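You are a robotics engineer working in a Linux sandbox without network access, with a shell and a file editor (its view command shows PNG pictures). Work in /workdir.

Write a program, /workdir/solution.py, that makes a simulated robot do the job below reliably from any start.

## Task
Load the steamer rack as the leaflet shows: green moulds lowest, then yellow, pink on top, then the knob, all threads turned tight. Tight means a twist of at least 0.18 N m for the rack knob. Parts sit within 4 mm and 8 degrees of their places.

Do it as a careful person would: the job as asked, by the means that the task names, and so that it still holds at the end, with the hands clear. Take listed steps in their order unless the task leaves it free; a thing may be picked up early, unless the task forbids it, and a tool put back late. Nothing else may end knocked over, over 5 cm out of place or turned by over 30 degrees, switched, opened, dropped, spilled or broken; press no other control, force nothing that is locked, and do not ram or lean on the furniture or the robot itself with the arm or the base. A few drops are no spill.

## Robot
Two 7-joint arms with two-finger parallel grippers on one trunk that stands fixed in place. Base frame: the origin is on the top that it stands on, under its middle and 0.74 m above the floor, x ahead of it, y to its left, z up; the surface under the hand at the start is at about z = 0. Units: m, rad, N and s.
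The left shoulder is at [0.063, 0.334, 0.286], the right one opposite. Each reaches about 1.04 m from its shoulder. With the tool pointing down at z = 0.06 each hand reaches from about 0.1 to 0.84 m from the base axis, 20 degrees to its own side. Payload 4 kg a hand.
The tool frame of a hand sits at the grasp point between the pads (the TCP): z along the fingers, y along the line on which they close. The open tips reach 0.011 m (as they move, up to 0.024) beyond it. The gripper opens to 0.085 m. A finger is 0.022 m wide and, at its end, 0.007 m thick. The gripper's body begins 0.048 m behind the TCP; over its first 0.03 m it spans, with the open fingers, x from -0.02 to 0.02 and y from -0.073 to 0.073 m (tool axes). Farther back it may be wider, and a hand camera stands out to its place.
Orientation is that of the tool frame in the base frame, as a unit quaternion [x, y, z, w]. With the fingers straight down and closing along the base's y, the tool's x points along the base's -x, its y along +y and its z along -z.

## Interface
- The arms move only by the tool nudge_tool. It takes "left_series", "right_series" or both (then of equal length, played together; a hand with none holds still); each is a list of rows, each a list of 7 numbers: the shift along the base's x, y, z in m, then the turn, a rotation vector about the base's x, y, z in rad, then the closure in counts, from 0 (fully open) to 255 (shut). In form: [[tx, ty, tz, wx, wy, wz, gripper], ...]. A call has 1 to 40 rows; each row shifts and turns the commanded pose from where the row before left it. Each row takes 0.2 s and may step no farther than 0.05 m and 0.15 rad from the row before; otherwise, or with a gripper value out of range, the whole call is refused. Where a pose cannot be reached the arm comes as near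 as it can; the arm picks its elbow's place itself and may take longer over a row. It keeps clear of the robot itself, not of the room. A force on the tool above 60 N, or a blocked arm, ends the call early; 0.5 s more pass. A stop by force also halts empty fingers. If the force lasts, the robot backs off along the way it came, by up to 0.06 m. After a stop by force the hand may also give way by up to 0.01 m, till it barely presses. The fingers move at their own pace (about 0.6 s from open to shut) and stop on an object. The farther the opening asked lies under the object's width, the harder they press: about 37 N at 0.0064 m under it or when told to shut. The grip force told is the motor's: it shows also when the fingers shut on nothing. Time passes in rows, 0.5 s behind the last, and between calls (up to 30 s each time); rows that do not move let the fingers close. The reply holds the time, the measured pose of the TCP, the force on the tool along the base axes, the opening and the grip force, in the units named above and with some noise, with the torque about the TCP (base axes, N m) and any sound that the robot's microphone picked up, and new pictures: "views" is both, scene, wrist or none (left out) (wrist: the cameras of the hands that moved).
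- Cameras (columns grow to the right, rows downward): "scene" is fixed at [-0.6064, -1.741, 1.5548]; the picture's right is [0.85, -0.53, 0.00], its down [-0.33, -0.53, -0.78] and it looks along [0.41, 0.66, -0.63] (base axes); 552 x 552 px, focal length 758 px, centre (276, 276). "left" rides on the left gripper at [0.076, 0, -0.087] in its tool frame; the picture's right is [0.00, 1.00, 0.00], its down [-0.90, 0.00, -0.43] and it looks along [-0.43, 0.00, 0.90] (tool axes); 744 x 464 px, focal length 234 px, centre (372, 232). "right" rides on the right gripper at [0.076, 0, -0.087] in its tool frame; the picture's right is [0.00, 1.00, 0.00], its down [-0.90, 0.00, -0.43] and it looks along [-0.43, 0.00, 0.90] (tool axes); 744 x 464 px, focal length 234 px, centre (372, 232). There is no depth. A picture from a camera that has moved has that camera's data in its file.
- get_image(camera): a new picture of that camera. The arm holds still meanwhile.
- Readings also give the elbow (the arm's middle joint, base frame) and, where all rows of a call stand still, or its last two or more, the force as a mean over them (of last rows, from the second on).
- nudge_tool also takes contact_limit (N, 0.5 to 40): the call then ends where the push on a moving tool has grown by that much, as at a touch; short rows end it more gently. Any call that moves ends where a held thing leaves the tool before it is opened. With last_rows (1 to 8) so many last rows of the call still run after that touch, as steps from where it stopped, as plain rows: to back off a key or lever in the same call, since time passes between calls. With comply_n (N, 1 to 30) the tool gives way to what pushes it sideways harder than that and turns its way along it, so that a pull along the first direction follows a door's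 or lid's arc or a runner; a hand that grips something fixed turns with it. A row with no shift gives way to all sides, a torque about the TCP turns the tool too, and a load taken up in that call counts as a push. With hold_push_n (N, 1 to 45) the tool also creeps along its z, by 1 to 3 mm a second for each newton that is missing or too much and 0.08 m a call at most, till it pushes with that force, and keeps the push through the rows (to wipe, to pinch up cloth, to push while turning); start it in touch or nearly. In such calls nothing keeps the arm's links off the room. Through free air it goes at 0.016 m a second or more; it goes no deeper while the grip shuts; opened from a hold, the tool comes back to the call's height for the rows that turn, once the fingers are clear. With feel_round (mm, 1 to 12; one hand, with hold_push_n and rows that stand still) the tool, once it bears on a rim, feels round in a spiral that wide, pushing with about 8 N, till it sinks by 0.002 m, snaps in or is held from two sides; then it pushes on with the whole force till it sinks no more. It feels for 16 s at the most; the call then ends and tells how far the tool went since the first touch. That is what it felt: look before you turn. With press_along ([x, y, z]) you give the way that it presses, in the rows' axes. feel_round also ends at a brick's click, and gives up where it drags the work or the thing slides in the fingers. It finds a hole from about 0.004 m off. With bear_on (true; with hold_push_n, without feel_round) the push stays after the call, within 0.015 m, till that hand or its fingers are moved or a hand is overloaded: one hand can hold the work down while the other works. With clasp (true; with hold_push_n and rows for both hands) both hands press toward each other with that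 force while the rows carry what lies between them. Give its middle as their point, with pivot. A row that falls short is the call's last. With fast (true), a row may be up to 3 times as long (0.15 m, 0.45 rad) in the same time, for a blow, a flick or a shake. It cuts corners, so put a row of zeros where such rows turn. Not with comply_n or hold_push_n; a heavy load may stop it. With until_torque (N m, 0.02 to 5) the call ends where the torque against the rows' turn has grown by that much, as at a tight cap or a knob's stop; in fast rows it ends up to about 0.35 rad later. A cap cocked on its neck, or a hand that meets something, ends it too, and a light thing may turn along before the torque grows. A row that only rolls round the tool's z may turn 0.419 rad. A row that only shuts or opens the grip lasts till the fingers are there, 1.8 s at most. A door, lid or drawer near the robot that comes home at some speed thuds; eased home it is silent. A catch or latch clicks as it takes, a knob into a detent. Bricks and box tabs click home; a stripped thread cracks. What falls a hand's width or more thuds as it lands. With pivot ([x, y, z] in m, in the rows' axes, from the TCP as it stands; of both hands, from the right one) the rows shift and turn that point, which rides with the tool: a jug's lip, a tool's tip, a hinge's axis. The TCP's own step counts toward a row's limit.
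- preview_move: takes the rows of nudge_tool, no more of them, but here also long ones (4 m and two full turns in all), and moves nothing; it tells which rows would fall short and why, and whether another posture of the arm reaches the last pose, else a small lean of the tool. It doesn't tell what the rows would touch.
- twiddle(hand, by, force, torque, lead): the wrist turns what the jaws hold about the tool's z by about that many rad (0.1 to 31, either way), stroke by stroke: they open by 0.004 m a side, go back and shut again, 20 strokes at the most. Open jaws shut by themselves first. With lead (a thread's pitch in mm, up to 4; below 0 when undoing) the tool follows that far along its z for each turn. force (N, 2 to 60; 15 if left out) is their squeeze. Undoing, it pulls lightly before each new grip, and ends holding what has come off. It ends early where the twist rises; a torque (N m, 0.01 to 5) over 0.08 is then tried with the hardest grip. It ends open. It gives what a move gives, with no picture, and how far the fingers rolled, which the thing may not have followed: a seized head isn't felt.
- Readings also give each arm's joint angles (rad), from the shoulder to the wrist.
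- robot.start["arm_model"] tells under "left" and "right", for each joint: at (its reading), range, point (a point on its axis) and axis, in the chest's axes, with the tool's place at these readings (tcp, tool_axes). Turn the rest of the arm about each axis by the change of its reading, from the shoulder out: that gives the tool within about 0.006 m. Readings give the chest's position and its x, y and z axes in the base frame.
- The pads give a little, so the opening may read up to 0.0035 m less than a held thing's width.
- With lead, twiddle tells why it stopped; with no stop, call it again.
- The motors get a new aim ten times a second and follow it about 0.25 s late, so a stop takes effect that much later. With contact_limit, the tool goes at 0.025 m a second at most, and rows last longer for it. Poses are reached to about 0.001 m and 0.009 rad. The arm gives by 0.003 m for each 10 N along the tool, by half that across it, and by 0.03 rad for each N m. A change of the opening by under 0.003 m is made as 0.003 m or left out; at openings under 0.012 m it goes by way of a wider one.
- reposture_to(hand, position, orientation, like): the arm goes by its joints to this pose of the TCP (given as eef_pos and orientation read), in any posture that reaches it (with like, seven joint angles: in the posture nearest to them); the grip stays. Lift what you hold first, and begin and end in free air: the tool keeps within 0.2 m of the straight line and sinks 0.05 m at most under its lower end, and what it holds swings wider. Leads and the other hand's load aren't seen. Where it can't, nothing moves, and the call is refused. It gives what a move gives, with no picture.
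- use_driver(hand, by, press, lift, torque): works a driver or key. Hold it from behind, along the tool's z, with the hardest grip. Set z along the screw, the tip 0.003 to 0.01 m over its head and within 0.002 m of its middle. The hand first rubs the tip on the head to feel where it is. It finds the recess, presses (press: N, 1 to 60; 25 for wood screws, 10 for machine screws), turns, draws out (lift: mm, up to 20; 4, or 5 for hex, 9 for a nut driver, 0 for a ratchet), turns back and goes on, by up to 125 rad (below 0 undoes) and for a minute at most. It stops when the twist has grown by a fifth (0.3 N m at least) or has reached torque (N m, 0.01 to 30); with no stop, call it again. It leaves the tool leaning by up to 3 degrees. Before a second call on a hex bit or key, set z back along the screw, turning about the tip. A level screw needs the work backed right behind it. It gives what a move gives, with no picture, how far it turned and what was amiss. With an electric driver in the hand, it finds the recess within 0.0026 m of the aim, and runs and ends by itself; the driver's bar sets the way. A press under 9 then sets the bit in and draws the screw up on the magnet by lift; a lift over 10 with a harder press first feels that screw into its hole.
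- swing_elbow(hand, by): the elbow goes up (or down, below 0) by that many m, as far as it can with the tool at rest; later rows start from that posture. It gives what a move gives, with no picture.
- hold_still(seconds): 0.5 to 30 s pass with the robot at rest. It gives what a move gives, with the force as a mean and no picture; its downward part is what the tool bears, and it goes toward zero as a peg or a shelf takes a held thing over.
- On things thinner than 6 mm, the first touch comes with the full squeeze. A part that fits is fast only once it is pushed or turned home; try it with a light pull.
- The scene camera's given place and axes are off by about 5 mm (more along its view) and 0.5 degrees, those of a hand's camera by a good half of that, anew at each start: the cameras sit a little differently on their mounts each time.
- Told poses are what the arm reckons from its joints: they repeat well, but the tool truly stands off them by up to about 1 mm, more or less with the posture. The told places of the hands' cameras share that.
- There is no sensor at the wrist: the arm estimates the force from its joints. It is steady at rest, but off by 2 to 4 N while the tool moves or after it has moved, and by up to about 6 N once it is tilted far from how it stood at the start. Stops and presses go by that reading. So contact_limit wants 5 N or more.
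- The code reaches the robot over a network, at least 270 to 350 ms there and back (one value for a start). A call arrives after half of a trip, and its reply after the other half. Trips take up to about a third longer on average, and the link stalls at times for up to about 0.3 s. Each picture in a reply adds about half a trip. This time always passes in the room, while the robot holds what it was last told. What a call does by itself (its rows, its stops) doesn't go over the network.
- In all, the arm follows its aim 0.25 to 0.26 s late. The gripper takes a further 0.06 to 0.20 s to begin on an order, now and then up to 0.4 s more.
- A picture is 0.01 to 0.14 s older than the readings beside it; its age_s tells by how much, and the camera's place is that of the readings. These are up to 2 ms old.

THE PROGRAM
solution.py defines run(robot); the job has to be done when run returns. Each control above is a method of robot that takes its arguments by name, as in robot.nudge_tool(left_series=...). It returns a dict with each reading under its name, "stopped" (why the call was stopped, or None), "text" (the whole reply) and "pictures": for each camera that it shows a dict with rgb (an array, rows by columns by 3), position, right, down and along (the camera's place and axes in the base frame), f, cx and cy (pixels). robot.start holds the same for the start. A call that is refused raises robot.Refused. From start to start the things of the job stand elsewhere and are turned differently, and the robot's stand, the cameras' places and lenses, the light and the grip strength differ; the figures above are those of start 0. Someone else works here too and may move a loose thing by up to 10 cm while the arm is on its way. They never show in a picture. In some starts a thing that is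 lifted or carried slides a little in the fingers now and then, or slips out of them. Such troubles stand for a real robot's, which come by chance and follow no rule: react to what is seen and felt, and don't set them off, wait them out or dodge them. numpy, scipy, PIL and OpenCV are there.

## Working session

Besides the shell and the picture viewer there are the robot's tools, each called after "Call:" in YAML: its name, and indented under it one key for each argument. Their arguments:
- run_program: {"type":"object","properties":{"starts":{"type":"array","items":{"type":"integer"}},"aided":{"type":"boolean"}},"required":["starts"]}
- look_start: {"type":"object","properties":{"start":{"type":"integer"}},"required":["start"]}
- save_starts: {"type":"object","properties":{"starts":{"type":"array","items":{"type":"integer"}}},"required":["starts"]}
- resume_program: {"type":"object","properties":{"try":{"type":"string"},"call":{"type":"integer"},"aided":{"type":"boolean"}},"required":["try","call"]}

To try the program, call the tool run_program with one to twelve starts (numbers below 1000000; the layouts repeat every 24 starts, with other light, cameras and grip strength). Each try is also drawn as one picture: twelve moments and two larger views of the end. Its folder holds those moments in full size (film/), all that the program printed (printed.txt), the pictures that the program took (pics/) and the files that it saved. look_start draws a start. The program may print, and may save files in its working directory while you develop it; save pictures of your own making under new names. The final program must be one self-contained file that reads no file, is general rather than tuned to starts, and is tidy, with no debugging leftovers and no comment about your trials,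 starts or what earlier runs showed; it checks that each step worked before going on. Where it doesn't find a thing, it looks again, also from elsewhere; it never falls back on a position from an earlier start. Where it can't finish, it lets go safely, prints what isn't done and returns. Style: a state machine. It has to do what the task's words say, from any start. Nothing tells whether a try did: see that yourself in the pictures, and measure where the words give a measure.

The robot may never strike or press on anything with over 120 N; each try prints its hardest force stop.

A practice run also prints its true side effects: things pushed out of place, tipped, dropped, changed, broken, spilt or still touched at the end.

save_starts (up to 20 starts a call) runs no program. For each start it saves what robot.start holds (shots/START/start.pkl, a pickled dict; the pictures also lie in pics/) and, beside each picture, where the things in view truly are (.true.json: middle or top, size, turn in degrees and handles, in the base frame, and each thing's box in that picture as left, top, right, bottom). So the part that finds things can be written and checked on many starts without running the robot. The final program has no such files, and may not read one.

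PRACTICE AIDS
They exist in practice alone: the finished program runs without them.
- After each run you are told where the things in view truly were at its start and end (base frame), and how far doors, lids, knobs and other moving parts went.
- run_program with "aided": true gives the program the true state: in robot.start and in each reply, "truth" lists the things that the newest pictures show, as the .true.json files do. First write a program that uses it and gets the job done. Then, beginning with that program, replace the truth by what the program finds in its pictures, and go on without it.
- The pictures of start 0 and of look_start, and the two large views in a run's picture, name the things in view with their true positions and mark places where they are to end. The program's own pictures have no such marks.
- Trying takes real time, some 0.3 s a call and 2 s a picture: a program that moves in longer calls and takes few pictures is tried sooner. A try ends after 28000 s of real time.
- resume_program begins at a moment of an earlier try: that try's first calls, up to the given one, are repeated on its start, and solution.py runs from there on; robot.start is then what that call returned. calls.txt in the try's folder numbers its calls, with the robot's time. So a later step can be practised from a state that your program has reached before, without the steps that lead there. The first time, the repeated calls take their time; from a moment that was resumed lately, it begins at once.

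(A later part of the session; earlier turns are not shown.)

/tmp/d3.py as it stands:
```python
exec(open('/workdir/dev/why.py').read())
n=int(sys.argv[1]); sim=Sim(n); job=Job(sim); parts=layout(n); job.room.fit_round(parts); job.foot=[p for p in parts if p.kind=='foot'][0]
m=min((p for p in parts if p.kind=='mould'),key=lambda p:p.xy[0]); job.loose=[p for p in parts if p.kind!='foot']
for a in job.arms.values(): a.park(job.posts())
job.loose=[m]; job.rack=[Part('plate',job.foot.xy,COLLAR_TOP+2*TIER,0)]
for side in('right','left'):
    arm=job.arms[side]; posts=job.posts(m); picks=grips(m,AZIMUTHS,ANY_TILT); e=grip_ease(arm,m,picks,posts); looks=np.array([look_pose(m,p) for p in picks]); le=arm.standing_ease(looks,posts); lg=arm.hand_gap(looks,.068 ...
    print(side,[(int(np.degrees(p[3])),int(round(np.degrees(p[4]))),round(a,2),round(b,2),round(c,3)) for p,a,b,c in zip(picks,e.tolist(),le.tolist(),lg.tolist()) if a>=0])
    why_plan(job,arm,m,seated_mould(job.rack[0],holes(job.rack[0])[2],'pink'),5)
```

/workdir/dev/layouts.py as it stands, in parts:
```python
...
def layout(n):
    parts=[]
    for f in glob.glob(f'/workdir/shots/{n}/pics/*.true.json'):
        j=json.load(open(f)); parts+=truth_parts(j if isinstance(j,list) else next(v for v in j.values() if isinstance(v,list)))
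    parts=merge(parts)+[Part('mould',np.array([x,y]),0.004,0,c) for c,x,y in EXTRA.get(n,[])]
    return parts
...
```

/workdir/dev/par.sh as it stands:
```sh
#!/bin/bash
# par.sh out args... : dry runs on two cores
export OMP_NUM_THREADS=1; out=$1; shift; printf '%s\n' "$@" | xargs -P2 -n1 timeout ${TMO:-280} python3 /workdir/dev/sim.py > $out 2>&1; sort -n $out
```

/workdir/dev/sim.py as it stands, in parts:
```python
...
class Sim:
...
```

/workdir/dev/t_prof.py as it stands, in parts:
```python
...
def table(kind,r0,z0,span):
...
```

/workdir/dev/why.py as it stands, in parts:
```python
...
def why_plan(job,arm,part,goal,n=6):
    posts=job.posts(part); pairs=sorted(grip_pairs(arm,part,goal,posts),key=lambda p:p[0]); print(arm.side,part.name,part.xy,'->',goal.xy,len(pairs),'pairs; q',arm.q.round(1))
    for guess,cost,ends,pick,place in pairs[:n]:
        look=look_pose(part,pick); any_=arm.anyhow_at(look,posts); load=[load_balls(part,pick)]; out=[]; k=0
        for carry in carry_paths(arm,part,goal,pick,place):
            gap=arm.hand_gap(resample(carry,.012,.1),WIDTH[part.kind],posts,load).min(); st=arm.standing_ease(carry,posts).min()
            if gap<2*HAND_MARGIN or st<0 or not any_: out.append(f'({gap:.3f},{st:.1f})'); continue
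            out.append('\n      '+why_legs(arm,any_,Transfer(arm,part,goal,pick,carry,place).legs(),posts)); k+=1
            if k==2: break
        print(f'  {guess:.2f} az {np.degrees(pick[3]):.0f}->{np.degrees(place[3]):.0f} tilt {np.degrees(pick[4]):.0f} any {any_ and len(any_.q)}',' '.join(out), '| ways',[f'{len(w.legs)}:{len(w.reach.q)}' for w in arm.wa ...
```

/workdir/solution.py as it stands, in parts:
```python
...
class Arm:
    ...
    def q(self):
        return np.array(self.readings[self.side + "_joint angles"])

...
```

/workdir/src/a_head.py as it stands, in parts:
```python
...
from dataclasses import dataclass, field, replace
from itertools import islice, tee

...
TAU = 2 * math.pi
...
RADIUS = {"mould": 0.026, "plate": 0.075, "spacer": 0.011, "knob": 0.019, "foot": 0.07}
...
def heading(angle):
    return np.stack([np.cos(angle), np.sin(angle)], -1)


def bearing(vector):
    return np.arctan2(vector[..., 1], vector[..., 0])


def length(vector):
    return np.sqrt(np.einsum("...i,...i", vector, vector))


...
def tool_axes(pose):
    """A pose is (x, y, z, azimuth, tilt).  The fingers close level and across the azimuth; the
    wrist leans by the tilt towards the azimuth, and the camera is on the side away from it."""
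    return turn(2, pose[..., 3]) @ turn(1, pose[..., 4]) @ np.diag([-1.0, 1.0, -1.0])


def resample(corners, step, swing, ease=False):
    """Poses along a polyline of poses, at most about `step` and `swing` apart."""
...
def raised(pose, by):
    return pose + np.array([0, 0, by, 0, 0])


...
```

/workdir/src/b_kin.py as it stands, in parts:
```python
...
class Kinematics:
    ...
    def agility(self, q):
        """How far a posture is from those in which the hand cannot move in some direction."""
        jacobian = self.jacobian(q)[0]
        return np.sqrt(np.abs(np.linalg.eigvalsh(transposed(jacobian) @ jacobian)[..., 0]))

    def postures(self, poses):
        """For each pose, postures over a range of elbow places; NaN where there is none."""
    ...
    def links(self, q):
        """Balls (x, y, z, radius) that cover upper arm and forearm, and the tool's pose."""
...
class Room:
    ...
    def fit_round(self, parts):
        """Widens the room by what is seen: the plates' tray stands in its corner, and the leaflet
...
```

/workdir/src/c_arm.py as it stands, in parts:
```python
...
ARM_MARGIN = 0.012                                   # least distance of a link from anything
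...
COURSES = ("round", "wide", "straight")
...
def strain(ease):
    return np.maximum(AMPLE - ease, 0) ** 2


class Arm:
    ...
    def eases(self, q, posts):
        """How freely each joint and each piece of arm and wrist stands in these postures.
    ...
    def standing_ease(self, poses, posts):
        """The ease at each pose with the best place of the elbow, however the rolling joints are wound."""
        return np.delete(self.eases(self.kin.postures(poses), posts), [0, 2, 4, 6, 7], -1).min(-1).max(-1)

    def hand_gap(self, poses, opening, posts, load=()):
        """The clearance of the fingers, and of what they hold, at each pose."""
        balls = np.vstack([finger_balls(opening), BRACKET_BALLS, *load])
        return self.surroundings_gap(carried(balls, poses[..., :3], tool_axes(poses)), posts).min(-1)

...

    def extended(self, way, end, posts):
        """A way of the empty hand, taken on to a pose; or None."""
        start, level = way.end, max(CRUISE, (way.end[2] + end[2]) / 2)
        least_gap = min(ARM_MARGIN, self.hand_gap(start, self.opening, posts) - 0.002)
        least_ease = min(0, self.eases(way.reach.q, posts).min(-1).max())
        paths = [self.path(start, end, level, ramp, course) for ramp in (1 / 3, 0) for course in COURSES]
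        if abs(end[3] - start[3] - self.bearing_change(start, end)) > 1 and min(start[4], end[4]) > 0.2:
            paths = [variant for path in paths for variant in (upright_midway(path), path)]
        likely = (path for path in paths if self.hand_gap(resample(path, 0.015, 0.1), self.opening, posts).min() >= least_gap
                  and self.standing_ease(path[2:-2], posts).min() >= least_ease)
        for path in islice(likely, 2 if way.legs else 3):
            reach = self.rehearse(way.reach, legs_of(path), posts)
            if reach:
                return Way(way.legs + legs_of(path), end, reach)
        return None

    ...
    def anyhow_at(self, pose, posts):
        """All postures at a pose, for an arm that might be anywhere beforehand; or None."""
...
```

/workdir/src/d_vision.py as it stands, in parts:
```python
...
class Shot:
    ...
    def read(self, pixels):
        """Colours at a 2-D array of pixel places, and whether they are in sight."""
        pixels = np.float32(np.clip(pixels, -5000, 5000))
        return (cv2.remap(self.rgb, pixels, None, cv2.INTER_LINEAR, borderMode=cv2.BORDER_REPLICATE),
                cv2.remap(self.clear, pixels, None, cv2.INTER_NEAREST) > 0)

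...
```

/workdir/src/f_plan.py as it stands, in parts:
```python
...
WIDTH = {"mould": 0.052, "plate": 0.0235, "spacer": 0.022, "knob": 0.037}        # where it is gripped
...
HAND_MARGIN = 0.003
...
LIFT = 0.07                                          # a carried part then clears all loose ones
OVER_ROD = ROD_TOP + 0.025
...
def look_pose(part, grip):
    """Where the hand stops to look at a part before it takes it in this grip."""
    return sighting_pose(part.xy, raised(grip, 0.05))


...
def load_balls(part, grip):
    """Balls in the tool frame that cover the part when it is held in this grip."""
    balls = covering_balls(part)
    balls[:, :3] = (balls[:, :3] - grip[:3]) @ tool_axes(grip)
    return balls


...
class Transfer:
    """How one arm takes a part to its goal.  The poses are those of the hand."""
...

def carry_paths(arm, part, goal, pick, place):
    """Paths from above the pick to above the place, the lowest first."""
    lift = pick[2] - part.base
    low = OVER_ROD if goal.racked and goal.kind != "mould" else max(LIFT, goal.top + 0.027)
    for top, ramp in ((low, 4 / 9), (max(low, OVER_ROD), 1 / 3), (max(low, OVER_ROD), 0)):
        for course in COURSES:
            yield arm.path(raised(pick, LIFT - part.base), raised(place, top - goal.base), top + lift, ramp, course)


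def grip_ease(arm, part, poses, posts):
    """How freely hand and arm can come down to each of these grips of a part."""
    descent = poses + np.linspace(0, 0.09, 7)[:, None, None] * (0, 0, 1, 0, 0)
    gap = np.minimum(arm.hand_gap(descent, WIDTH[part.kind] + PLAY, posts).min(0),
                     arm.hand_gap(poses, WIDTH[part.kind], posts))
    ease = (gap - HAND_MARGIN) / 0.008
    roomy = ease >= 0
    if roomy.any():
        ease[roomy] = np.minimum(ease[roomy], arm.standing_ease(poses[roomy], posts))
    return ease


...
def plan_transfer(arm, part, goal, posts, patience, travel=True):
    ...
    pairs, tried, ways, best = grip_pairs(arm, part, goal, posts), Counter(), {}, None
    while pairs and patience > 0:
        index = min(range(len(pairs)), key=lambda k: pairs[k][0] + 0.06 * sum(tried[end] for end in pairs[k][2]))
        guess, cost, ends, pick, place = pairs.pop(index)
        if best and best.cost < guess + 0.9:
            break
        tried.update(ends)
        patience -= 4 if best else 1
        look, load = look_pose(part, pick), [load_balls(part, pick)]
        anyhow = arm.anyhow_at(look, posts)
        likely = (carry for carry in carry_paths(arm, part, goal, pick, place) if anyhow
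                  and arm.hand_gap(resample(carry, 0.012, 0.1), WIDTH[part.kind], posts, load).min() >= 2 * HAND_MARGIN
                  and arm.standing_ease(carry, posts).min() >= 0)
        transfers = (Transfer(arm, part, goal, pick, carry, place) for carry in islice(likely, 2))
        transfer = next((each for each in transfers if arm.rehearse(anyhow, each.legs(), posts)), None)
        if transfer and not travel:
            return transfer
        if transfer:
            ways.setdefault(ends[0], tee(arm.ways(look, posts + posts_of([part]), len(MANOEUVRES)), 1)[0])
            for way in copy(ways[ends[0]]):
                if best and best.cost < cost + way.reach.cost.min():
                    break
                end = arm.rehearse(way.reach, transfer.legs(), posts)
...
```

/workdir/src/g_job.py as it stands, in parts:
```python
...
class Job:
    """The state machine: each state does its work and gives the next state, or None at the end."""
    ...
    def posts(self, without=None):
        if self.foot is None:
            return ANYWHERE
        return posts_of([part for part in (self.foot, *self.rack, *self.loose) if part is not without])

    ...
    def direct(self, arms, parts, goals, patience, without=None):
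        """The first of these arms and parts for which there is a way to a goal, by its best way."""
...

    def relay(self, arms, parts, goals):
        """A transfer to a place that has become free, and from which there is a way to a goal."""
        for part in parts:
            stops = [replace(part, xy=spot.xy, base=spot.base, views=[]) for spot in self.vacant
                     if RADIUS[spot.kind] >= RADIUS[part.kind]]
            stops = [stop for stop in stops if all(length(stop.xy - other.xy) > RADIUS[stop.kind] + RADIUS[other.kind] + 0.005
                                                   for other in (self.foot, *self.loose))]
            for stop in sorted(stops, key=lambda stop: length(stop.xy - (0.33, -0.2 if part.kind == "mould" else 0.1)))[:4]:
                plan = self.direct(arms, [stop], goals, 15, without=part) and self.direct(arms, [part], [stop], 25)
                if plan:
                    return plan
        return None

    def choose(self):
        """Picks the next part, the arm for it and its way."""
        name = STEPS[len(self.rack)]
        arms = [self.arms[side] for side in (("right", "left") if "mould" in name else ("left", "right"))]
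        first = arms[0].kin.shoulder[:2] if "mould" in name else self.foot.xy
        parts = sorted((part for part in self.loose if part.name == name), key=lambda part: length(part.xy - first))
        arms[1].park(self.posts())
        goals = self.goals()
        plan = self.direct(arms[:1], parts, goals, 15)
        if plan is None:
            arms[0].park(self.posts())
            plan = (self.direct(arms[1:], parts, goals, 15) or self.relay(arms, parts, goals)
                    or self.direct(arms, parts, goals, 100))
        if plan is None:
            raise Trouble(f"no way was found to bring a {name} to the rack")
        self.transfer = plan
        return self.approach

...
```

```bash
cd /workdir; export OMP_NUM_THREADS=1; tail -n +12 /tmp/all.txt; python3 - <<'E'
s=open('src/c_arm.py').read()
s=s.replace('''    def extended(self, way, end, posts):''','''    def bent(self, path, opening, posts, load=()):
        """The same path, bent sideways and with the hand turned wherever that gives more room."""
        side, twist = np.mgrid[-4:5, -4:5].reshape(2, -1)
        across = heading(bearing(path[-1] - path[0]) + math.pi / 2)
        poses = path[2:-2, None] + np.column_stack([0.03 * side[:, None] * across, 0 * side, 0.35 * twist, 0 * side])
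        ease = (self.hand_gap(poses, opening, posts, load) - ARM_MARGIN) / 0.03
        ease[ease >= 0] = np.minimum(ease[ease >= 0], self.standing_ease(poses[ease >= 0], posts))
        jumps = 0.02 * ((side[:, None] - side) ** 2 + (twist[:, None] - twist) ** 2) ** 1.5
        unbent = len(side) // 2
        cost, routes = jumps[unbent], np.arange(len(side))[:, None]
        for station in strain(ease) + 3 * (ease < 0):
            totals = (cost + station)[:, None] + jumps
            cost, routes = totals.min(0), np.column_stack([routes[totals.argmin(0)], np.arange(len(side))])
        return np.vstack([path[:2], poses[np.arange(len(poses)), routes[unbent, :-1]], path[-2:]])

    def extended(self, way, end, posts):''')
s=s.replace('''        likely = (path for path in paths if self.hand_gap''','''        paths = chain(paths, (self.bent(path, self.opening, posts) for path in paths[:1]))
        likely = (path for path in paths if self.hand_gap''')
open('src/c_arm.py','w').write(s)
s=open('src/a_head.py').read()
s=s.replace('import islice, tee','import chain, islice, tee')
open('src/a_head.py','w').write(s)
s=open('src/f_plan.py').read()
s=s.replace('''def carry_paths(arm, part, goal, pick, place):
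    """Paths from above the pick to above the place, the lowest first."""
    lift = pick[2] - part.base
    low = OVER_ROD if goal.racked and goal.kind != "mould" else max(LIFT, goal.top + 0.027)
    for top, ramp in ((low, 4 / 9), (max(low, OVER_ROD), 1 / 3), (max(low, OVER_ROD), 0)):
        for course in COURSES:
            yield arm.path(raised(pick, LIFT - part.base), raised(place, top - goal.base), top + lift, ramp, course)
''','''def carry_paths(arm, part, goal, pick, place, posts):
    """Paths with room for hand and part from above the pick to above the place, the lowest first."""
    low = OVER_ROD if goal.racked and goal.kind != "mould" else max(LIFT, goal.top + 0.027)
    high, load = max(low, OVER_ROD), [load_balls(part, pick)]
    paths = [arm.path(raised(pick, LIFT - part.base), raised(place, top - goal.base), top + pick[2] - part.base, ramp, course)
             for top, ramp in ((low, 4 / 9), (high, 1 / 3), (high, 0)) for course in COURSES]
    for path in chain(paths, (arm.bent(path, WIDTH[part.kind], posts, load) for path in (paths[2], paths[6]))):
        if (arm.hand_gap(resample(path, 0.012, 0.1), WIDTH[part.kind], posts, load).min() >= 2 * HAND_MARGIN
                and arm.standing_ease(path, posts).min() >= 0):
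            yield path
''')
s=s.replace('''        look, load = look_pose(part, pick), [load_balls(part, pick)]
        anyhow = arm.anyhow_at(look, posts)
        likely = (carry for carry in carry_paths(arm, part, goal, pick, place) if anyhow
                  and arm.hand_gap(resample(carry, 0.012, 0.1), WIDTH[part.kind], posts, load).min() >= 2 * HAND_MARGIN
                  and arm.standing_ease(carry, posts).min() >= 0)
        transfers = (Transfer(arm, part, goal, pick, carry, place) for carry in islice(likely, 2))
''','''        look = look_pose(part, pick)
        anyhow = arm.anyhow_at(look, posts)
        carries = islice(carry_paths(arm, part, goal, pick, place, posts), 2 if anyhow else 0)
        transfers = (Transfer(arm, part, goal, pick, carry, place) for carry in carries)
''')
open('src/f_plan.py','w').write(s)
s=open('dev/why.py').read()
s=s.replace("carry_paths(arm,part,goal,pick,place)","carry_paths(arm,part,goal,pick,place,posts)")
open('dev/why.py','w').write(s)
E
time python3 /tmp/d3.py 2 | grep -v '^right \[\|^left \[' | cut -c1-400; python3 /tmp/d3.py 6 | grep -v '^right \[\|^left \['| cut -c1-400
```

```text
19 cpu23 t397 sw19 survey0s pL0.6 mR0.4 mR0.3 mR0.4 sL1.0 pL1.1 mR0.6 mR0.2 mR0.3 sL1.2 pL1.2 mR0.6 mR0.3 mR0.3 kL0.5
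20 cpu55 t466 sw41 survey0s pL0.5 mR0.4 mR0.3 mR0.4 sL4.3(17s) pL4.1 mR1.1 mR0.5 mR0.3 sL3.7 pR0.6 mR0.5 mR0.3 mR0.3 kL3.7
21 cpu53 t404 sw16 survey0s pL0.7 mR0.7 mR0.5 mR0.8 sL0.9 pL1.0 mR0.6(14s) mR0.5 mR0.4 sL1.1 pR0.7 mR0.4 mR0.3 mR0.3 kL0.5
right pink mould [-0.003 -0.23 ] -> [ 0.216 -0.054] 60 pairs; q [-2.4  0.8 -1.8  2.1  0.8  1.4  2.1]
  0.27 az 135->60 tilt 40 any 8 
      leg 3/6 [ 0.09 -0.17  0.21  2.74  0.7 ]->[ 0.18 -0.18  0.22  2.24  0.7 ] n246 wrist -2.3 q[-0.1 -1.  -1.4  2.2 -0.3  1.2 -1.4] wrist -2.3 q[-0.1 -1.  -1.4  2.2 -0.3  1.2 -1.5] | ways ['9:1', '8:14', '13:14', '17:15']
  0.28 az 135->75 tilt 40 any 8  | ways ['9:1', '8:14', '13:14', '17:15']
  0.29 az 135->45 tilt 40 any 8 
      leg 2/6 [-0.01 -0.22  0.12  2.36  0.7 ]->[ 0.03 -0.2   0.15  1.77  0.7 ] n225 wrist -1.3 q[-0.1 -1.6 -1.2  2.2 -0.6  1.8 -1.4] wrist -1.3 q[-0.1 -1.6 -1.2  2.2 -0.7  1.8 -1.4] 
      leg 3/6 [ 0.01 -0.2   0.23  2.47  0.7 ]->[ 0.08 -0.19  0.23  1.73  0.7 ] n192 wrist -2.7 q[-0.4 -0.3 -2.5  2.1  0.1  1.5 -2.7] wrist -2.7 q[-0.3 -0.4 -2.3  2.1  0.1  1.4 -2.7] | ways ['9:1', '8:14', '13:14', '17:15']
  0.40 az 135->45 tilt 50 any 8  | ways []
  0.42 az 135->75 tilt 50 any 8  | ways []
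left pink mould [-0.003 -0.23 ] -> [ 0.216 -0.054] 640 pairs; q [ 0.5  0.8  2.   2.2  2.4 -1.4  0.7]
  0.24 az -165->-135 tilt 30 any 11 
      OK 0.7 
      OK 0.7 | ways []
  0.25 az -165->-120 tilt 30 any 11 
      OK 0.8 
      OK 0.9 | ways []
  0.26 az -165->-105 tilt 30 any 11 
      leg 3/4 [ 0.09 -0.16  0.22 -2.42  0.52]->[ 0.21 -0.06  0.22 -1.83  0.52] n61 f1 -0.0 q[ 2.2  1.1  1.5  1.1  2.5 -1.8  1.4] q6 -0.0 q[-1.  -1.1 -1.7  1.1  2.5 -1.8  1.4] 
      leg 3/4 [ 0.08 -0.16  0.23 -2.46  0.52]->[ 0.21 -0.06  0.23 -1.83  0.52] n40 f1 -0.1 q[ 2.2  1.1  1.5  1.1  2.6 -1.8  1.4] f1 -0.1 q[ 2.2  1.1  1.5  1.1  2.6 -1.8  1.4] | ways []
  0.26 az 45->75 tilt 30 any 3 
      OK 1.0 
      OK 0.9 | ways []
  0.27 az -165->-135 tilt 20 any 10 
      leg 3/4 [ 0.09 -0.16  0.22 -2.65  0.35]->[ 0.21 -0.06  0.22 -2.36  0.35] n120 f2 -0.0 q[-0.9 -1.3 -1.3  1.3  2.2 -1.8  1.9] f2 -0.0 q[-0.9 -1.3 -1.3  1.3  2.2 -1.8  1.9] 
      leg 3/4 [ 0.08 -0.16  0.23 -2.67  0.35]->[ 0.21 -0.06  0.23 -2.36  0.35] n114 f2 -0.2 q[-0.9 -1.2 -1.3  1.2  2.2 -1.8  1.9] f2 -0.2 q[ 2.3  1.2  1.8  1.3  2.2 -1.8  1.9] | ways []
right yellow mould [-0.019 -0.25 ] -> [ 0.167 -0.036] 36 pairs; q [-2.4  0.8 -1.8  2.1  0.8  1.4  2.1]
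  0.27 az 135->45 tilt 40 any 8 
      leg 2/6 [-0.02 -0.24  0.12  2.36  0.7 ]->[ 0.03 -0.2   0.17  1.79  0.7 ] n218 wrist -1.3 q[-0.  -1.6 -1.2  2.2 -0.6  1.8 -1.5] wrist -1.3 q[-0.  -1.6 -1.2  2.2 -0.6  1.8 -1.5] 
      leg 3/7 [-0.02 -0.24  0.23  2.26  0.7 ]->[ 0.   -0.24  0.23  1.67  0.7 ] n132 wrist -0.7 q[ 0.  -1.2 -1.2  2.1 -0.3  1.8 -1.7] wrist -0.7 q[ 0.  -1.2 -1.2  2.1 -0.3  1.8 -1.7] | ways ['13:12', '17:12']
  0.29 az 135->45 tilt 50 any 9 
      leg 2/6 [-0.03 -0.24  0.11  2.36  0.87]->[ 0.03 -0.2   0.17  1.79  0.87] n193 w1 -1.1 q[-0.4 -0.7 -2.6  2.1 -0.2  1.2 -2.7] w1 -1.1 q[-0.4 -0.7 -2.6  2.1 -0.2  1.2 -2.7] | ways ['17:13']
  0.30 az 120->45 tilt 40 any 8 
      leg 2/6 [-0.02 -0.24  0.12  2.09  0.7 ]->[ 0.02 -0.22  0.15  1.56  0.7 ] n212 wrist -2.2 q[-0.2 -1.5 -1.3  2.3 -0.6  1.8 -1.6] wrist -2.2 q[-0.2 -1.5 -1.3  2.3 -0.6  1.8 -1.6] 
      leg 3/6 [-0.02 -0.23  0.23  2.    0.7 ]->[ 0.01 -0.19  0.23  1.26  0.7 ] n104 wrist -2.9 q[-0.1 -1.1 -1.3  2.1 -0.4  1.8 -1.9] wrist -2.9 q[-0.1 -1.1 -1.3  2.1 -0.4  1.8 -1.9] | ways []
  0.33 az 150->45 tilt 40 any 9 
      leg 3/6 [ 0.06 -0.19  0.19  2.36  0.7 ]->[ 0.13 -0.19  0.22  2.13  0.7 ] n244 wrist -2.1 q[-0.5 -1.7 -0.8  2.2 -0.5  1.8 -0.8] wrist -2.1 q[-0.5 -1.7 -0.8  2.2 -0.5  1.8 -0.8] 
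      leg 3/7 [-0.03 -0.24  0.23  2.52  0.7 ]->[ 0.   -0.21  0.23  1.78  0.7 ] n158 q6 -0.3 q[ 0.2 -1.2 -1.1  2.1 -0.3  1.8 -1.6] wrist -0.3 q[ 0.2 -1.2 -1.1  2.1 -0.3  1.8 -1.6] | ways ['8:2', '10:14', '13:15', '9:1']
  0.35 az 135->60 tilt 40 any 8  | ways ['13:12', '17:12']
left yellow mould [-0.019 -0.25 ] -> [ 0.167 -0.036] 298 pairs; q [-2.7 -0.8 -1.2  2.1 -0.8  1.4 -2.5]
  0.27 az -180->-90 tilt 20 any 15 
      leg 4/5 [ 0.1  -0.12  0.22 -2.14  0.35]->[ 0.17 -0.04  0.22 -1.57  0.35] n116 f2 -0.2 q[ 2.2  1.1  1.7  1.4 -0.8  1.8 -1.7] f2 -0.2 q[-1.  -1.1 -1.5  1.3 -0.8  1.8 -1.8] 
      leg 4/5 [ 0.1  -0.12  0.23 -2.13  0.35]->[ 0.17 -0.04  0.23 -1.57  0.35] n106 f2 -0.4 q[-1.  -1.1 -1.5  1.3 -0.8  1.8 -1.8] f2 -0.4 q[-1.  -1.1 -1.5  1.3 -0.8  1.8 -1.8] | ways []
  0.28 az -180->-75 tilt 20 any 15 
      leg 4/5 [ 0.11 -0.1   0.22 -1.87  0.35]->[ 0.17 -0.04  0.22 -1.31  0.35] n48 f1 -0.6 q[ 2.2  1.1  1.6  1.4 -0.8  1.8 -2. ] f1 -0.7 q[-1.  -1.  -1.7  1.3 -0.7  1.8 -2. ] 
      leg 4/5 [ 0.11 -0.11  0.23 -1.88  0.35]->[ 0.17 -0.04  0.23 -1.31  0.35] n46 f1 -0.8 q[-1.  -1.  -1.7  1.3 -0.7  1.8 -2. ] f1 -0.9 q[-1.  -1.  -1.7  1.3 -0.7  1.8 -2. ] | ways []
  0.28 az 165->270 tilt 20 any 15 
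      leg 4/5 [ 0.13 -0.11  0.22  4.15  0.35]->[ 0.17 -0.04  0.22  4.71  0.35] n94 f2 -0.2 q[ 2.2  1.1  1.7  1.4 -0.8  1.8 -1.7] q6 -0.2 q[ 2.2  1.1  1.7  1.4 -0.8  1.8 -1.7] 
      leg 4/5 [ 0.11 -0.1   0.22  4.15  0.35]->[ 0.17 -0.04  0.22  4.71  0.35] n96 q6 -0.2 q[-1.  -1.1 -1.5  1.4 -0.8  1.8 -1.7] q6 -0.2 q[ 2.2  1.1  1.7  1.4 -0.8  1.8 -1.7] | ways []
  0.28 az -165->-90 tilt 30 any 16 
      leg 3/4 [ 0.06 -0.16  0.22 -2.28  0.52]->[ 0.17 -0.04  0.22 -1.57  0.52] n79 f1 -0.6 q[-1.  -1.  -1.9  1.  -0.5  1.8 -2. ] f1 -0.6 q[-1.  -1.  -1.9  1.  -0.5  1.8 -2. ] 
      leg 4/5 [ 0.09 -0.13  0.23 -2.12  0.52]->[ 0.17 -0.04  0.23 -1.57  0.52] n47 f1 -1.1 q[-1.1 -1.  -2.   1.1 -0.4  1.8 -2.1] f1 -1.2 q[-1.1 -1.  -2.1  1.1 -0.4  1.8 -2.1] | ways []
  0.30 az 165->285 tilt 20 any 15 
      leg 4/5 [ 0.1  -0.11  0.22  4.23  0.35]->[ 0.17 -0.04  0.22  4.97  0.35] n93 f1 -0.4 q[-1.  -1.1 -1.5  1.3 -0.8  1.8 -1.8] f1 -0.4 q[ 2.2  1.1  1.6  1.4 -0.8  1.8 -1.8] 
      leg 4/5 [ 0.1  -0.11  0.23  4.23  0.35]->[ 0.17 -0.04  0.23  4.97  0.35] n81 f1 -0.6 q[-1.  -1.1 -1.6  1.3 -0.7  1.8 -1.9] f1 -0.6 q[-1.  -1.1 -1.6  1.3 -0.7  1.8 -1.9] | ways []
real	1m25.082s
user	1m15.974s
sys	0m3.606s
```

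```bash
cd /workdir; export OMP_NUM_THREADS=1; tail -n +15 /tmp/all.txt; cat > /tmp/d4.py <<'E'
exec(open('/workdir/dev/why.py').read())
n=2; sim=Sim(n); job=Job(sim); parts=layout(n); job.room.fit_round(parts); job.foot=[p for p in parts if p.kind=='foot'][0]
job.loose=[p for p in parts if p.kind!='foot']; arm=job.arms['right']; posts=job.posts(); k=arm.kin
print(k.upper,k.fore,k.reach,k.low,k.high,k.shoulder)
rng=np.random.default_rng(0); poses=np.c_[rng.uniform(0,.4,1000),rng.uniform(-.3,0,1000),np.full(1000,.22),rng.uniform(0,3,1000),np.full(1000,.5)]
def T(f):
    t=time.process_time(); r=f(); print(f'{time.process_time()-t:.2f}'); return r
T(lambda:arm.hand_gap(poses,.05,posts)); q=T(lambda:k.postures(poses)); T(lambda:arm.eases(q,posts)); qq=q[np.isfinite(q).all(-1)]; print(qq.shape); T(lambda:k.agility(qq)); T(lambda:k.links(qq))
E
python3 /tmp/d4.py
```

```text
23 cpu36 t394 sw15 survey0s pL0.9 mR0.4 mR0.4 mR0.4 sL1.1 pL1.2 mR0.3 mR0.2 mR0.2 sL1.0 pL1.2 mR1.3(17s) mR0.3 mR0.3 kL0.5
22 cpu58 t378 sw14 survey0s pL0.6 mR0.9 mR0.3 mR0.3 sL0.9 pL0.8 mR0.6(35s) mR0.2 mR0.2 sL0.8 pL1.1 mR1.2 mR0.5 mR0.2 kL0.5
0.4207486180285363 0.31436029587172176 0.30949993434375456 [-3.054 -2.199 -3.054  0.035 -3.054 -2.042 -3.054] [3.054 2.199 3.054 2.531 3.054 2.042 3.054] [ 0.06  -0.33   0.286]
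0.11
0.11
0.38
(17000, 7)
0.11
0.05
```

```bash
cd /workdir; export OMP_NUM_THREADS=1; python3 - <<'E'
s=open('src/c_arm.py').read()
i=s.index('    def bent('); j=s.index('    def extended(')
s=s[:i]+'''    def bent(self, path, opening, posts, load=()):
        """The same path, bent sideways and upwards and with the hand turned, to where there is most room."""
        side, up, twist = np.mgrid[-4:5, 0:3, -4:5].reshape(3, -1)
        across = heading(bearing(path[-1] - path[0]) + math.pi / 2)
        poses = path[2:-2, None] + np.column_stack([0.03 * side[:, None] * across, 0.055 * up, 0.35 * twist, 0 * side])
        ease = (self.hand_gap(poses, opening, posts, load) - ARM_MARGIN) / 0.03
        ease[ease >= 0] = np.minimum(ease[ease >= 0], self.standing_ease(poses[ease >= 0], posts))
        cost, routes = np.zeros(1), path[None, :2]
        for station, room in (*zip(poses, ease), (path[None, -2], np.ones(1))):
            now, before = (np.c_[pose[:, :3], pose[:, :3] - self.kin.reach * tool_axes(pose)[..., 2], 0.1 * pose[:, 3]]
                           for pose in (station, routes[:, -1]))
            totals = cost + 0.05 * (length(now[:, None] - before) / 0.1) ** 4
            cost = totals.min(1) + strain(room) + 3 * (room < 0)
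            routes = np.concatenate([routes[totals.argmin(1)], station[:, None]], 1)
        return np.vstack([routes[0], path[-1]])

'''+s[j:]
open('src/c_arm.py','w').write(s)
E
(python3 /tmp/d3.py 2 | grep -v '^right \[\|^left \[' | cut -c1-250 > /tmp/o2.txt) & python3 /tmp/d3.py 6 | grep -v '^right \[\|^left \['| cut -c1-250; wait; cat /tmp/o2.txt
```

```text
right yellow mould [-0.019 -0.25 ] -> [ 0.167 -0.036] 36 pairs; q [-2.4  0.8 -1.8  2.1  0.8  1.4  2.1]
  0.27 az 135->45 tilt 40 any 8 
      leg 3/6 [ 0.1  -0.19  0.21  2.68  0.7 ]->[ 0.17 -0.19  0.22  2.12  0.7 ] n244 wrist -1.9 q[-0.1 -0.4 -1.9  2.3  0.2  1.2 -2.3] wrist -1.9 q[-0.1 -0.4 -1.9  2.3  0.2  1.2 -2.3] 
      leg 3/7 [-0.02 -0.24  0.23  2.28  0.7 ]->[ 0.   -0.23  0.23  1.56  0.7 ] n133 wrist -1.4 q[ 0.  -1.2 -1.1  2.1 -0.3  1.8 -1.6] wrist -1.4 q[ 0.  -1.2 -1.2  2.1 -0.3  1.8 -1.7] | ways ['17:11']
  0.29 az 135->45 tilt 50 any 9 
      leg 2/6 [-0.03 -0.24  0.11  2.36  0.87]->[ 0.05 -0.21  0.17  1.82  0.87] n193 wrist -1.2 q[-0.  -1.6 -1.4  2.1 -0.6  1.8 -1.6] wrist -1.2 q[-0.  -1.6 -1.4  2.1 -0.6  1.8 -1.6] | ways []
  0.30 az 120->45 tilt 40 any 8 
      leg 2/5 [-0.02 -0.24  0.12  2.09  0.7 ]->[ 0.1  -0.24  0.18  1.85  0.7 ] n212 wrist -1.5 q[-0.2 -1.5 -1.3  2.3 -0.6  1.8 -1.6] wrist -1.5 q[-0.2 -1.5 -1.3  2.3 -0.6  1.8 -1.6] 
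      leg 3/7 [-0.03 -0.23  0.23  2.    0.7 ]->[-0.04 -0.19  0.23  1.4   0.7 ] n97 wrist -1.5 q[-0.1 -1.1 -1.3  2.1 -0.4  1.8 -2. ] wrist -1.5 q[-0.1 -1.  -1.3  2.1 -0.4  1.8 -2. ] | ways ['13:1', '16:10']
  0.33 az 150->45 tilt 40 any 9 
      leg 3/6 [ 0.06 -0.2   0.19  2.33  0.7 ]->[ 0.14 -0.2   0.22  2.11  0.7 ] n238 wrist -2.0 q[-0.4 -1.6 -0.9  2.2 -0.5  1.8 -0.9] wrist -2.0 q[-0.4 -1.6 -0.9  2.2 -0.5  1.8 -0.9] 
      leg 3/7 [-0.03 -0.24  0.23  2.52  0.7 ]->[ 0.   -0.21  0.23  1.77  0.7 ] n157 wrist -0.4 q[ 0.1 -1.3 -1.1  2.1 -0.3  1.8 -1.5] wrist -0.4 q[ 0.1 -1.3 -1.1  2.1 -0.3  1.8 -1.5] | ways ['8:2', '10:14', '13:15', '9:1']
  0.35 az 135->60 tilt 40 any 8  | ways ['17:11']
left yellow mould [-0.019 -0.25 ] -> [ 0.167 -0.036] 298 pairs; q [-2.7 -0.8 -1.2  2.1 -0.8  1.4 -2.5]
  0.27 az -180->-90 tilt 20 any 15 
      leg 4/5 [ 0.1  -0.12  0.22 -2.14  0.35]->[ 0.17 -0.04  0.22 -1.57  0.35] n116 f2 -0.2 q[ 2.2  1.1  1.7  1.4 -0.8  1.8 -1.7] f2 -0.2 q[-1.  -1.1 -1.5  1.3 -0.8  1.8 -1.8] 
      leg 4/5 [ 0.1  -0.12  0.23 -2.13  0.35]->[ 0.17 -0.04  0.23 -1.57  0.35] n106 f2 -0.4 q[-1.  -1.1 -1.5  1.3 -0.8  1.8 -1.8] f2 -0.4 q[-1.  -1.1 -1.5  1.3 -0.8  1.8 -1.8] | ways []
  0.28 az -180->-75 tilt 20 any 15 
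      leg 4/5 [ 0.11 -0.1   0.22 -1.87  0.35]->[ 0.17 -0.04  0.22 -1.31  0.35] n48 f1 -0.6 q[ 2.2  1.1  1.6  1.4 -0.8  1.8 -2. ] f1 -0.7 q[-1.  -1.  -1.7  1.3 -0.7  1.8 -2. ] 
      leg 4/5 [ 0.11 -0.11  0.23 -1.88  0.35]->[ 0.17 -0.04  0.23 -1.31  0.35] n46 f1 -0.8 q[-1.  -1.  -1.7  1.3 -0.7  1.8 -2. ] f1 -0.9 q[-1.  -1.  -1.7  1.3 -0.7  1.8 -2. ] | ways []
  0.28 az 165->270 tilt 20 any 15 
      leg 4/5 [ 0.13 -0.11  0.22  4.15  0.35]->[ 0.17 -0.04  0.22  4.71  0.35] n94 f2 -0.2 q[ 2.2  1.1  1.7  1.4 -0.8  1.8 -1.7] q6 -0.2 q[ 2.2  1.1  1.7  1.4 -0.8  1.8 -1.7] 
      leg 4/5 [ 0.11 -0.1   0.22  4.15  0.35]->[ 0.17 -0.04  0.22  4.71  0.35] n96 q6 -0.2 q[-1.  -1.1 -1.5  1.4 -0.8  1.8 -1.7] q6 -0.2 q[ 2.2  1.1  1.7  1.4 -0.8  1.8 -1.7] | ways []
  0.28 az -165->-90 tilt 30 any 16 
      leg 3/4 [ 0.06 -0.16  0.22 -2.28  0.52]->[ 0.17 -0.04  0.22 -1.57  0.52] n79 f1 -0.6 q[-1.  -1.  -1.9  1.  -0.5  1.8 -2. ] f1 -0.6 q[-1.  -1.  -1.9  1.  -0.5  1.8 -2. ] 
      leg 4/5 [ 0.09 -0.13  0.23 -2.12  0.52]->[ 0.17 -0.04  0.23 -1.57  0.52] n47 f1 -1.1 q[-1.1 -1.  -2.   1.1 -0.4  1.8 -2.1] f1 -1.2 q[-1.1 -1.  -2.1  1.1 -0.4  1.8 -2.1] | ways []
  0.30 az 165->285 tilt 20 any 15 
      leg 4/5 [ 0.1  -0.11  0.22  4.23  0.35]->[ 0.17 -0.04  0.22  4.97  0.35] n93 f1 -0.4 q[-1.  -1.1 -1.5  1.3 -0.8  1.8 -1.8] f1 -0.4 q[ 2.2  1.1  1.6  1.4 -0.8  1.8 -1.8] 
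      leg 4/5 [ 0.1  -0.11  0.23  4.23  0.35]->[ 0.17 -0.04  0.23  4.97  0.35] n81 f1 -0.6 q[-1.  -1.1 -1.6  1.3 -0.7  1.8 -1.9] f1 -0.6 q[-1.  -1.1 -1.6  1.3 -0.7  1.8 -1.9] | ways []
right pink mould [-0.003 -0.23 ] -> [ 0.216 -0.054] 60 pairs; q [-2.4  0.8 -1.8  2.1  0.8  1.4  2.1]
  0.27 az 135->60 tilt 40 any 8 
      leg 3/6 [ 0.08 -0.19  0.19  2.6   0.7 ]->[ 0.16 -0.21  0.22  2.22  0.7 ] n261 wrist -1.3 q[-0.4 -1.7 -0.8  2.3 -0.5  1.7 -0.7] wrist -1.3 q[-0.4 -1.7 -0.7  2.3 -0.5  1.7 -0.6] | ways ['8:14', '13:14', '13:2', '17:12']
  0.28 az 135->75 tilt 40 any 8  | ways ['8:14', '13:14', '13:2', '17:12']
  0.29 az 135->45 tilt 40 any 8 
      leg 3/6 [ 0.09 -0.19  0.19  2.53  0.7 ]->[ 0.18 -0.23  0.22  2.05  0.7 ] n261 wrist -0.6 q[-0.2 -0.6 -1.8  2.3  0.   1.2 -2.2] wrist -0.6 q[-0.2 -0.6 -1.9  2.3  0.   1.2 -2.2] 
      leg 3/6 [ 0.01 -0.2   0.23  2.12  0.7 ]->[ 0.05 -0.19  0.23  1.38  0.7 ] n151 wrist -2.7 q[-0.6 -0.4 -2.4  2.  -0.   1.5 -2.8] wrist -2.7 q[-0.6 -0.4 -2.4  2.  -0.   1.5 -2.8] | ways ['8:14', '13:14', '13:2', '17:12']
  0.40 az 135->45 tilt 50 any 8  | ways ['17:13']
  0.42 az 135->75 tilt 50 any 8  | ways ['17:13']
left pink mould [-0.003 -0.23 ] -> [ 0.216 -0.054] 640 pairs; q [ 0.5  0.8  2.   2.2  2.4 -1.4  0.7]
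  0.24 az -165->-135 tilt 30 any 11 
      OK 0.7 
      OK 0.7 | ways []
  0.25 az -165->-120 tilt 30 any 11 
      OK 0.8 
      OK 0.9 | ways []
  0.26 az -165->-105 tilt 30 any 11 
      leg 3/4 [ 0.09 -0.16  0.22 -2.42  0.52]->[ 0.21 -0.06  0.22 -1.83  0.52] n61 f1 -0.0 q[ 2.2  1.1  1.5  1.1  2.5 -1.8  1.4] q6 -0.0 q[-1.  -1.1 -1.7  1.1  2.5 -1.8  1.4] 
      leg 3/4 [ 0.08 -0.16  0.23 -2.46  0.52]->[ 0.21 -0.06  0.23 -1.83  0.52] n40 f1 -0.1 q[ 2.2  1.1  1.5  1.1  2.6 -1.8  1.4] f1 -0.1 q[ 2.2  1.1  1.5  1.1  2.6 -1.8  1.4] | ways []
  0.26 az 45->75 tilt 30 any 3 
      OK 1.0 
      OK 0.9 | ways []
  0.27 az -165->-135 tilt 20 any 10 
      leg 3/4 [ 0.09 -0.16  0.22 -2.65  0.35]->[ 0.21 -0.06  0.22 -2.36  0.35] n120 f2 -0.0 q[-0.9 -1.3 -1.3  1.3  2.2 -1.8  1.9] f2 -0.0 q[-0.9 -1.3 -1.3  1.3  2.2 -1.8  1.9] 
      leg 3/4 [ 0.08 -0.16  0.23 -2.67  0.35]->[ 0.21 -0.06  0.23 -2.36  0.35] n114 f2 -0.2 q[-0.9 -1.2 -1.3  1.2  2.2 -1.8  1.9] f2 -0.2 q[ 2.3  1.2  1.8  1.3  2.2 -1.8  1.9] | ways []
```

```bash
cd /workdir; export OMP_NUM_THREADS=1; python3 - <<'E'
s=open('src/c_arm.py').read()
i=s.index('    def bent('); j=s.index('    def extended(')
s=s[:i]+'''    def bent(self, path, opening, posts, load=()):
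        """The same path, smoothly bent to where there is most room: the best of ever narrower draws."""
        share, draw = np.linspace(0, 1, 16), np.random.default_rng(0)
        plain = np.stack([np.interp(share, np.linspace(0, 1, len(path) - 2), column) for column in path[1:-1].T], -1)
        waves = np.sin(math.pi * np.outer(share, (1, 2)))
        middle, spread = np.outer((1, 0), (0, 0, 0.03, 0, 0)), np.outer((1, 0.5), (0.09, 0.09, 0.04, 0.7, 0))
        for _ in range(4):
            bends = middle + spread * draw.standard_normal((50, 2, 5))
            paths = plain + waves @ bends
            ease = (self.hand_gap(paths, opening, posts, load) - ARM_MARGIN) / 0.03
            ease = np.minimum(ease, self.standing_ease(paths.reshape(-1, 5), posts).reshape(ease.shape))
            best = np.argsort(strain(ease).sum(1) + length(np.diff(paths, axis=1) * (1, 1, 1, 0.1, 0)).sum(1))[:7]
            middle, spread = bends[best].mean(0), bends[best].std(0)
        return np.vstack([path[0], paths[best[0]], path[-1]])

'''+s[j:]
open('src/c_arm.py','w').write(s)
E
sed -i "s/,'| ways'.*$/)/; s/, '| ways'.*$/)/" dev/why.py; tail -1 dev/why.py;  sed -i "s/for side in('right','left')/for side in sys.argv[2:]/" /tmp/d3.py
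(python3 /tmp/d3.py 2 right | grep -v '^right \[\|^left \[' | cut -c1-250 > /tmp/o2.txt) & time python3 /tmp/d3.py 6 right | grep -v '^right \[\|^left \['| cut -c1-250; wait; cat /tmp/o2.txt
```

```text
        print(f'  {guess:.2f} az {np.degrees(pick[3]):.0f}->{np.degrees(place[3]):.0f} tilt {np.degrees(pick[4]):.0f} any {any_ and len(any_.q)}',' '.join(out))
right yellow mould [-0.019 -0.25 ] -> [ 0.167 -0.036] 36 pairs; q [-2.4  0.8 -1.8  2.1  0.8  1.4  2.1]
  0.27 az 135->45 tilt 40 any 8 
  0.29 az 135->45 tilt 50 any 9 
  0.30 az 120->45 tilt 40 any 8 
  0.33 az 150->45 tilt 40 any 9 
      leg 2/8 [-0.03 -0.25  0.12  2.62  0.7 ]->[ 0.05 -0.23  0.16  1.88  0.7 ] n255 wrist -0.8 q[ 0.1 -1.6 -1.2  2.3 -0.6  1.8 -1.3] wrist -0.8 q[ 0.1 -1.6 -1.2  2.3 -0.6  1.8 -1.3] 
      leg 3/7 [-0.05 -0.26  0.24  2.38  0.7 ]->[-0.12 -0.3   0.27  1.64  0.7 ] n88 q7 -0.2 q[ 0.2 -0.6 -1.7  2.1 -0.2  1.6 -2.5] q7 -0.2 q[ 0.2 -0.6 -1.7  2.1 -0.2  1.6 -2.5]
  0.35 az 135->60 tilt 40 any 8 
right pink mould [-0.003 -0.23 ] -> [ 0.216 -0.054] 60 pairs; q [-2.4  0.8 -1.8  2.1  0.8  1.4  2.1]
  0.27 az 135->60 tilt 40 any 8 
  0.28 az 135->75 tilt 40 any 8 
  0.29 az 135->45 tilt 40 any 8 
      leg 3/8 [-0.06 -0.24  0.24  2.2   0.7 ]->[-0.14 -0.26  0.26  1.64  0.7 ] n57 q6 -0.3 q[ 0.  -0.6 -1.8  2.  -0.3  1.7 -2.5] q6 -0.3 q[ 0.1 -0.6 -1.8  2.  -0.3  1.7 -2.5]
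  0.40 az 135->45 tilt 50 any 8 
  0.42 az 135->75 tilt 50 any 8 
real	0m16.601s
user	0m28.988s
sys	0m1.043s
```

```bash
cd /workdir; export OMP_NUM_THREADS=1; python3 - <<'E'
s=open('src/c_arm.py').read()
i=s.index('    def bent('); j=s.index('    def extended(')
open('dev/bent.txt','w').write(s[i:j])
s=s[:i]+s[j:]
s=s.replace('''        paths = chain(paths, (self.bent(path, self.opening, posts) for path in paths[:1]))
''','')
open('src/c_arm.py','w').write(s)
s=open('src/a_head.py').read()
s=s.replace('import chain, islice, tee','import islice, tee')
open('src/a_head.py','w').write(s)
s=open('src/f_plan.py').read()
i=s.index('    high, load = max'); j=s.index('def grip_ease')
s=s[:i]+'''    load = [load_balls(part, pick)]
    for top, ramp in ((low, 4 / 9), (max(low, OVER_ROD), 1 / 3), (max(low, OVER_ROD), 0)):
        for course in COURSES:
            path = arm.path(raised(pick, LIFT - part.base), raised(place, top - goal.base),
                            top + pick[2] - part.base, ramp, course)
            if (arm.hand_gap(resample(path, 0.012, 0.1), WIDTH[part.kind], posts, load).min() >= 2 * HAND_MARGIN
                    and arm.standing_ease(resample(path, 0.04, 0.2), posts).min() >= 0):
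                yield path


'''+s[j:]
open('src/f_plan.py','w').write(s)
s=open('src/g_job.py').read()
i=s.index('    def relay('); j=s.index('    def choose(')
s=s[:i]+'''    def stops(self, part):
        """The part as it would stand in places left by others, or close by on the bare table."""
        vacated = [replace(part, xy=spot.xy, base=spot.base, views=[]) for spot in self.vacant
                   if RADIUS[spot.kind] >= RADIUS[part.kind]]
        close_by = [replace(part, xy=xy, base=0.0, views=[]) for xy in part.xy + 0.08 * heading(np.arange(12) * TAU / 12)
                    if 0.03 < xy[0] < self.room.shelf_front - 0.125 - RADIUS[part.kind]]
        for stops in (vacated, close_by):
            free = [stop for stop in stops if all(length(stop.xy - other.xy) > RADIUS[stop.kind] + RADIUS[other.kind] + 0.005
                                                  for other in (self.foot, *self.loose))]
            yield from sorted(free, key=lambda stop: length(stop.xy - (0.33, -0.2 if part.kind == "mould" else 0.1)))[:4]

    def relay(self, arms, parts, goals):
        """A transfer to a stop from which there is a way to a goal."""
        for part in parts:
            for stop in self.stops(part):
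                plan = self.direct(arms, [stop], goals, 15, without=part) and self.direct(arms, [part], [stop], 25)
                if plan:
                    return plan
        return None

'''+s[j:]
open('src/g_job.py','w').write(s)
E
TMO=550 dev/par.sh /tmp/a.txt 2 6 13
```

```text
2 cpu242 t647 sw47 survey0s pL1.6 mR0.4 mR0.7 mR1.2 sL4.2 pL2.4 mR0.6 mR0.6 mR0.3 sL3.8(11s) pL2.7 mR0.5 mR0.2 mR~2.6(38s) mR2.3 kL~0.7 kL~1.0(19s) kL~0.7(12s) kL~1.0(28s) kL~0.7(14s) kR2.2(78s)
6 cpu108 t228 sw9 survey0s pR0.6(35s) mR0.3 mR0.8 mR1.0 sL~2.2 sR0.7(14s) pR1.1(16s) mR0.2 mR0.3 FAIL yellow mould no way was found to bring a yellow mould to the rack l[-2.7 -0.2 -1.7  2.1 -0.3  1.  -2.7] r[-2.2  1.1 -2.   2.1  0.9  1.7  1. ]
13 cpu21 t400 sw18 survey0s pL0.7 mR0.4 mR0.3 mR0.4 sL0.8 pL0.8 mR0.7 mR0.2 mR0.3 sL1.1 pL1.1 mR0.5 mR0.3 mR0.3 kL0.6
```

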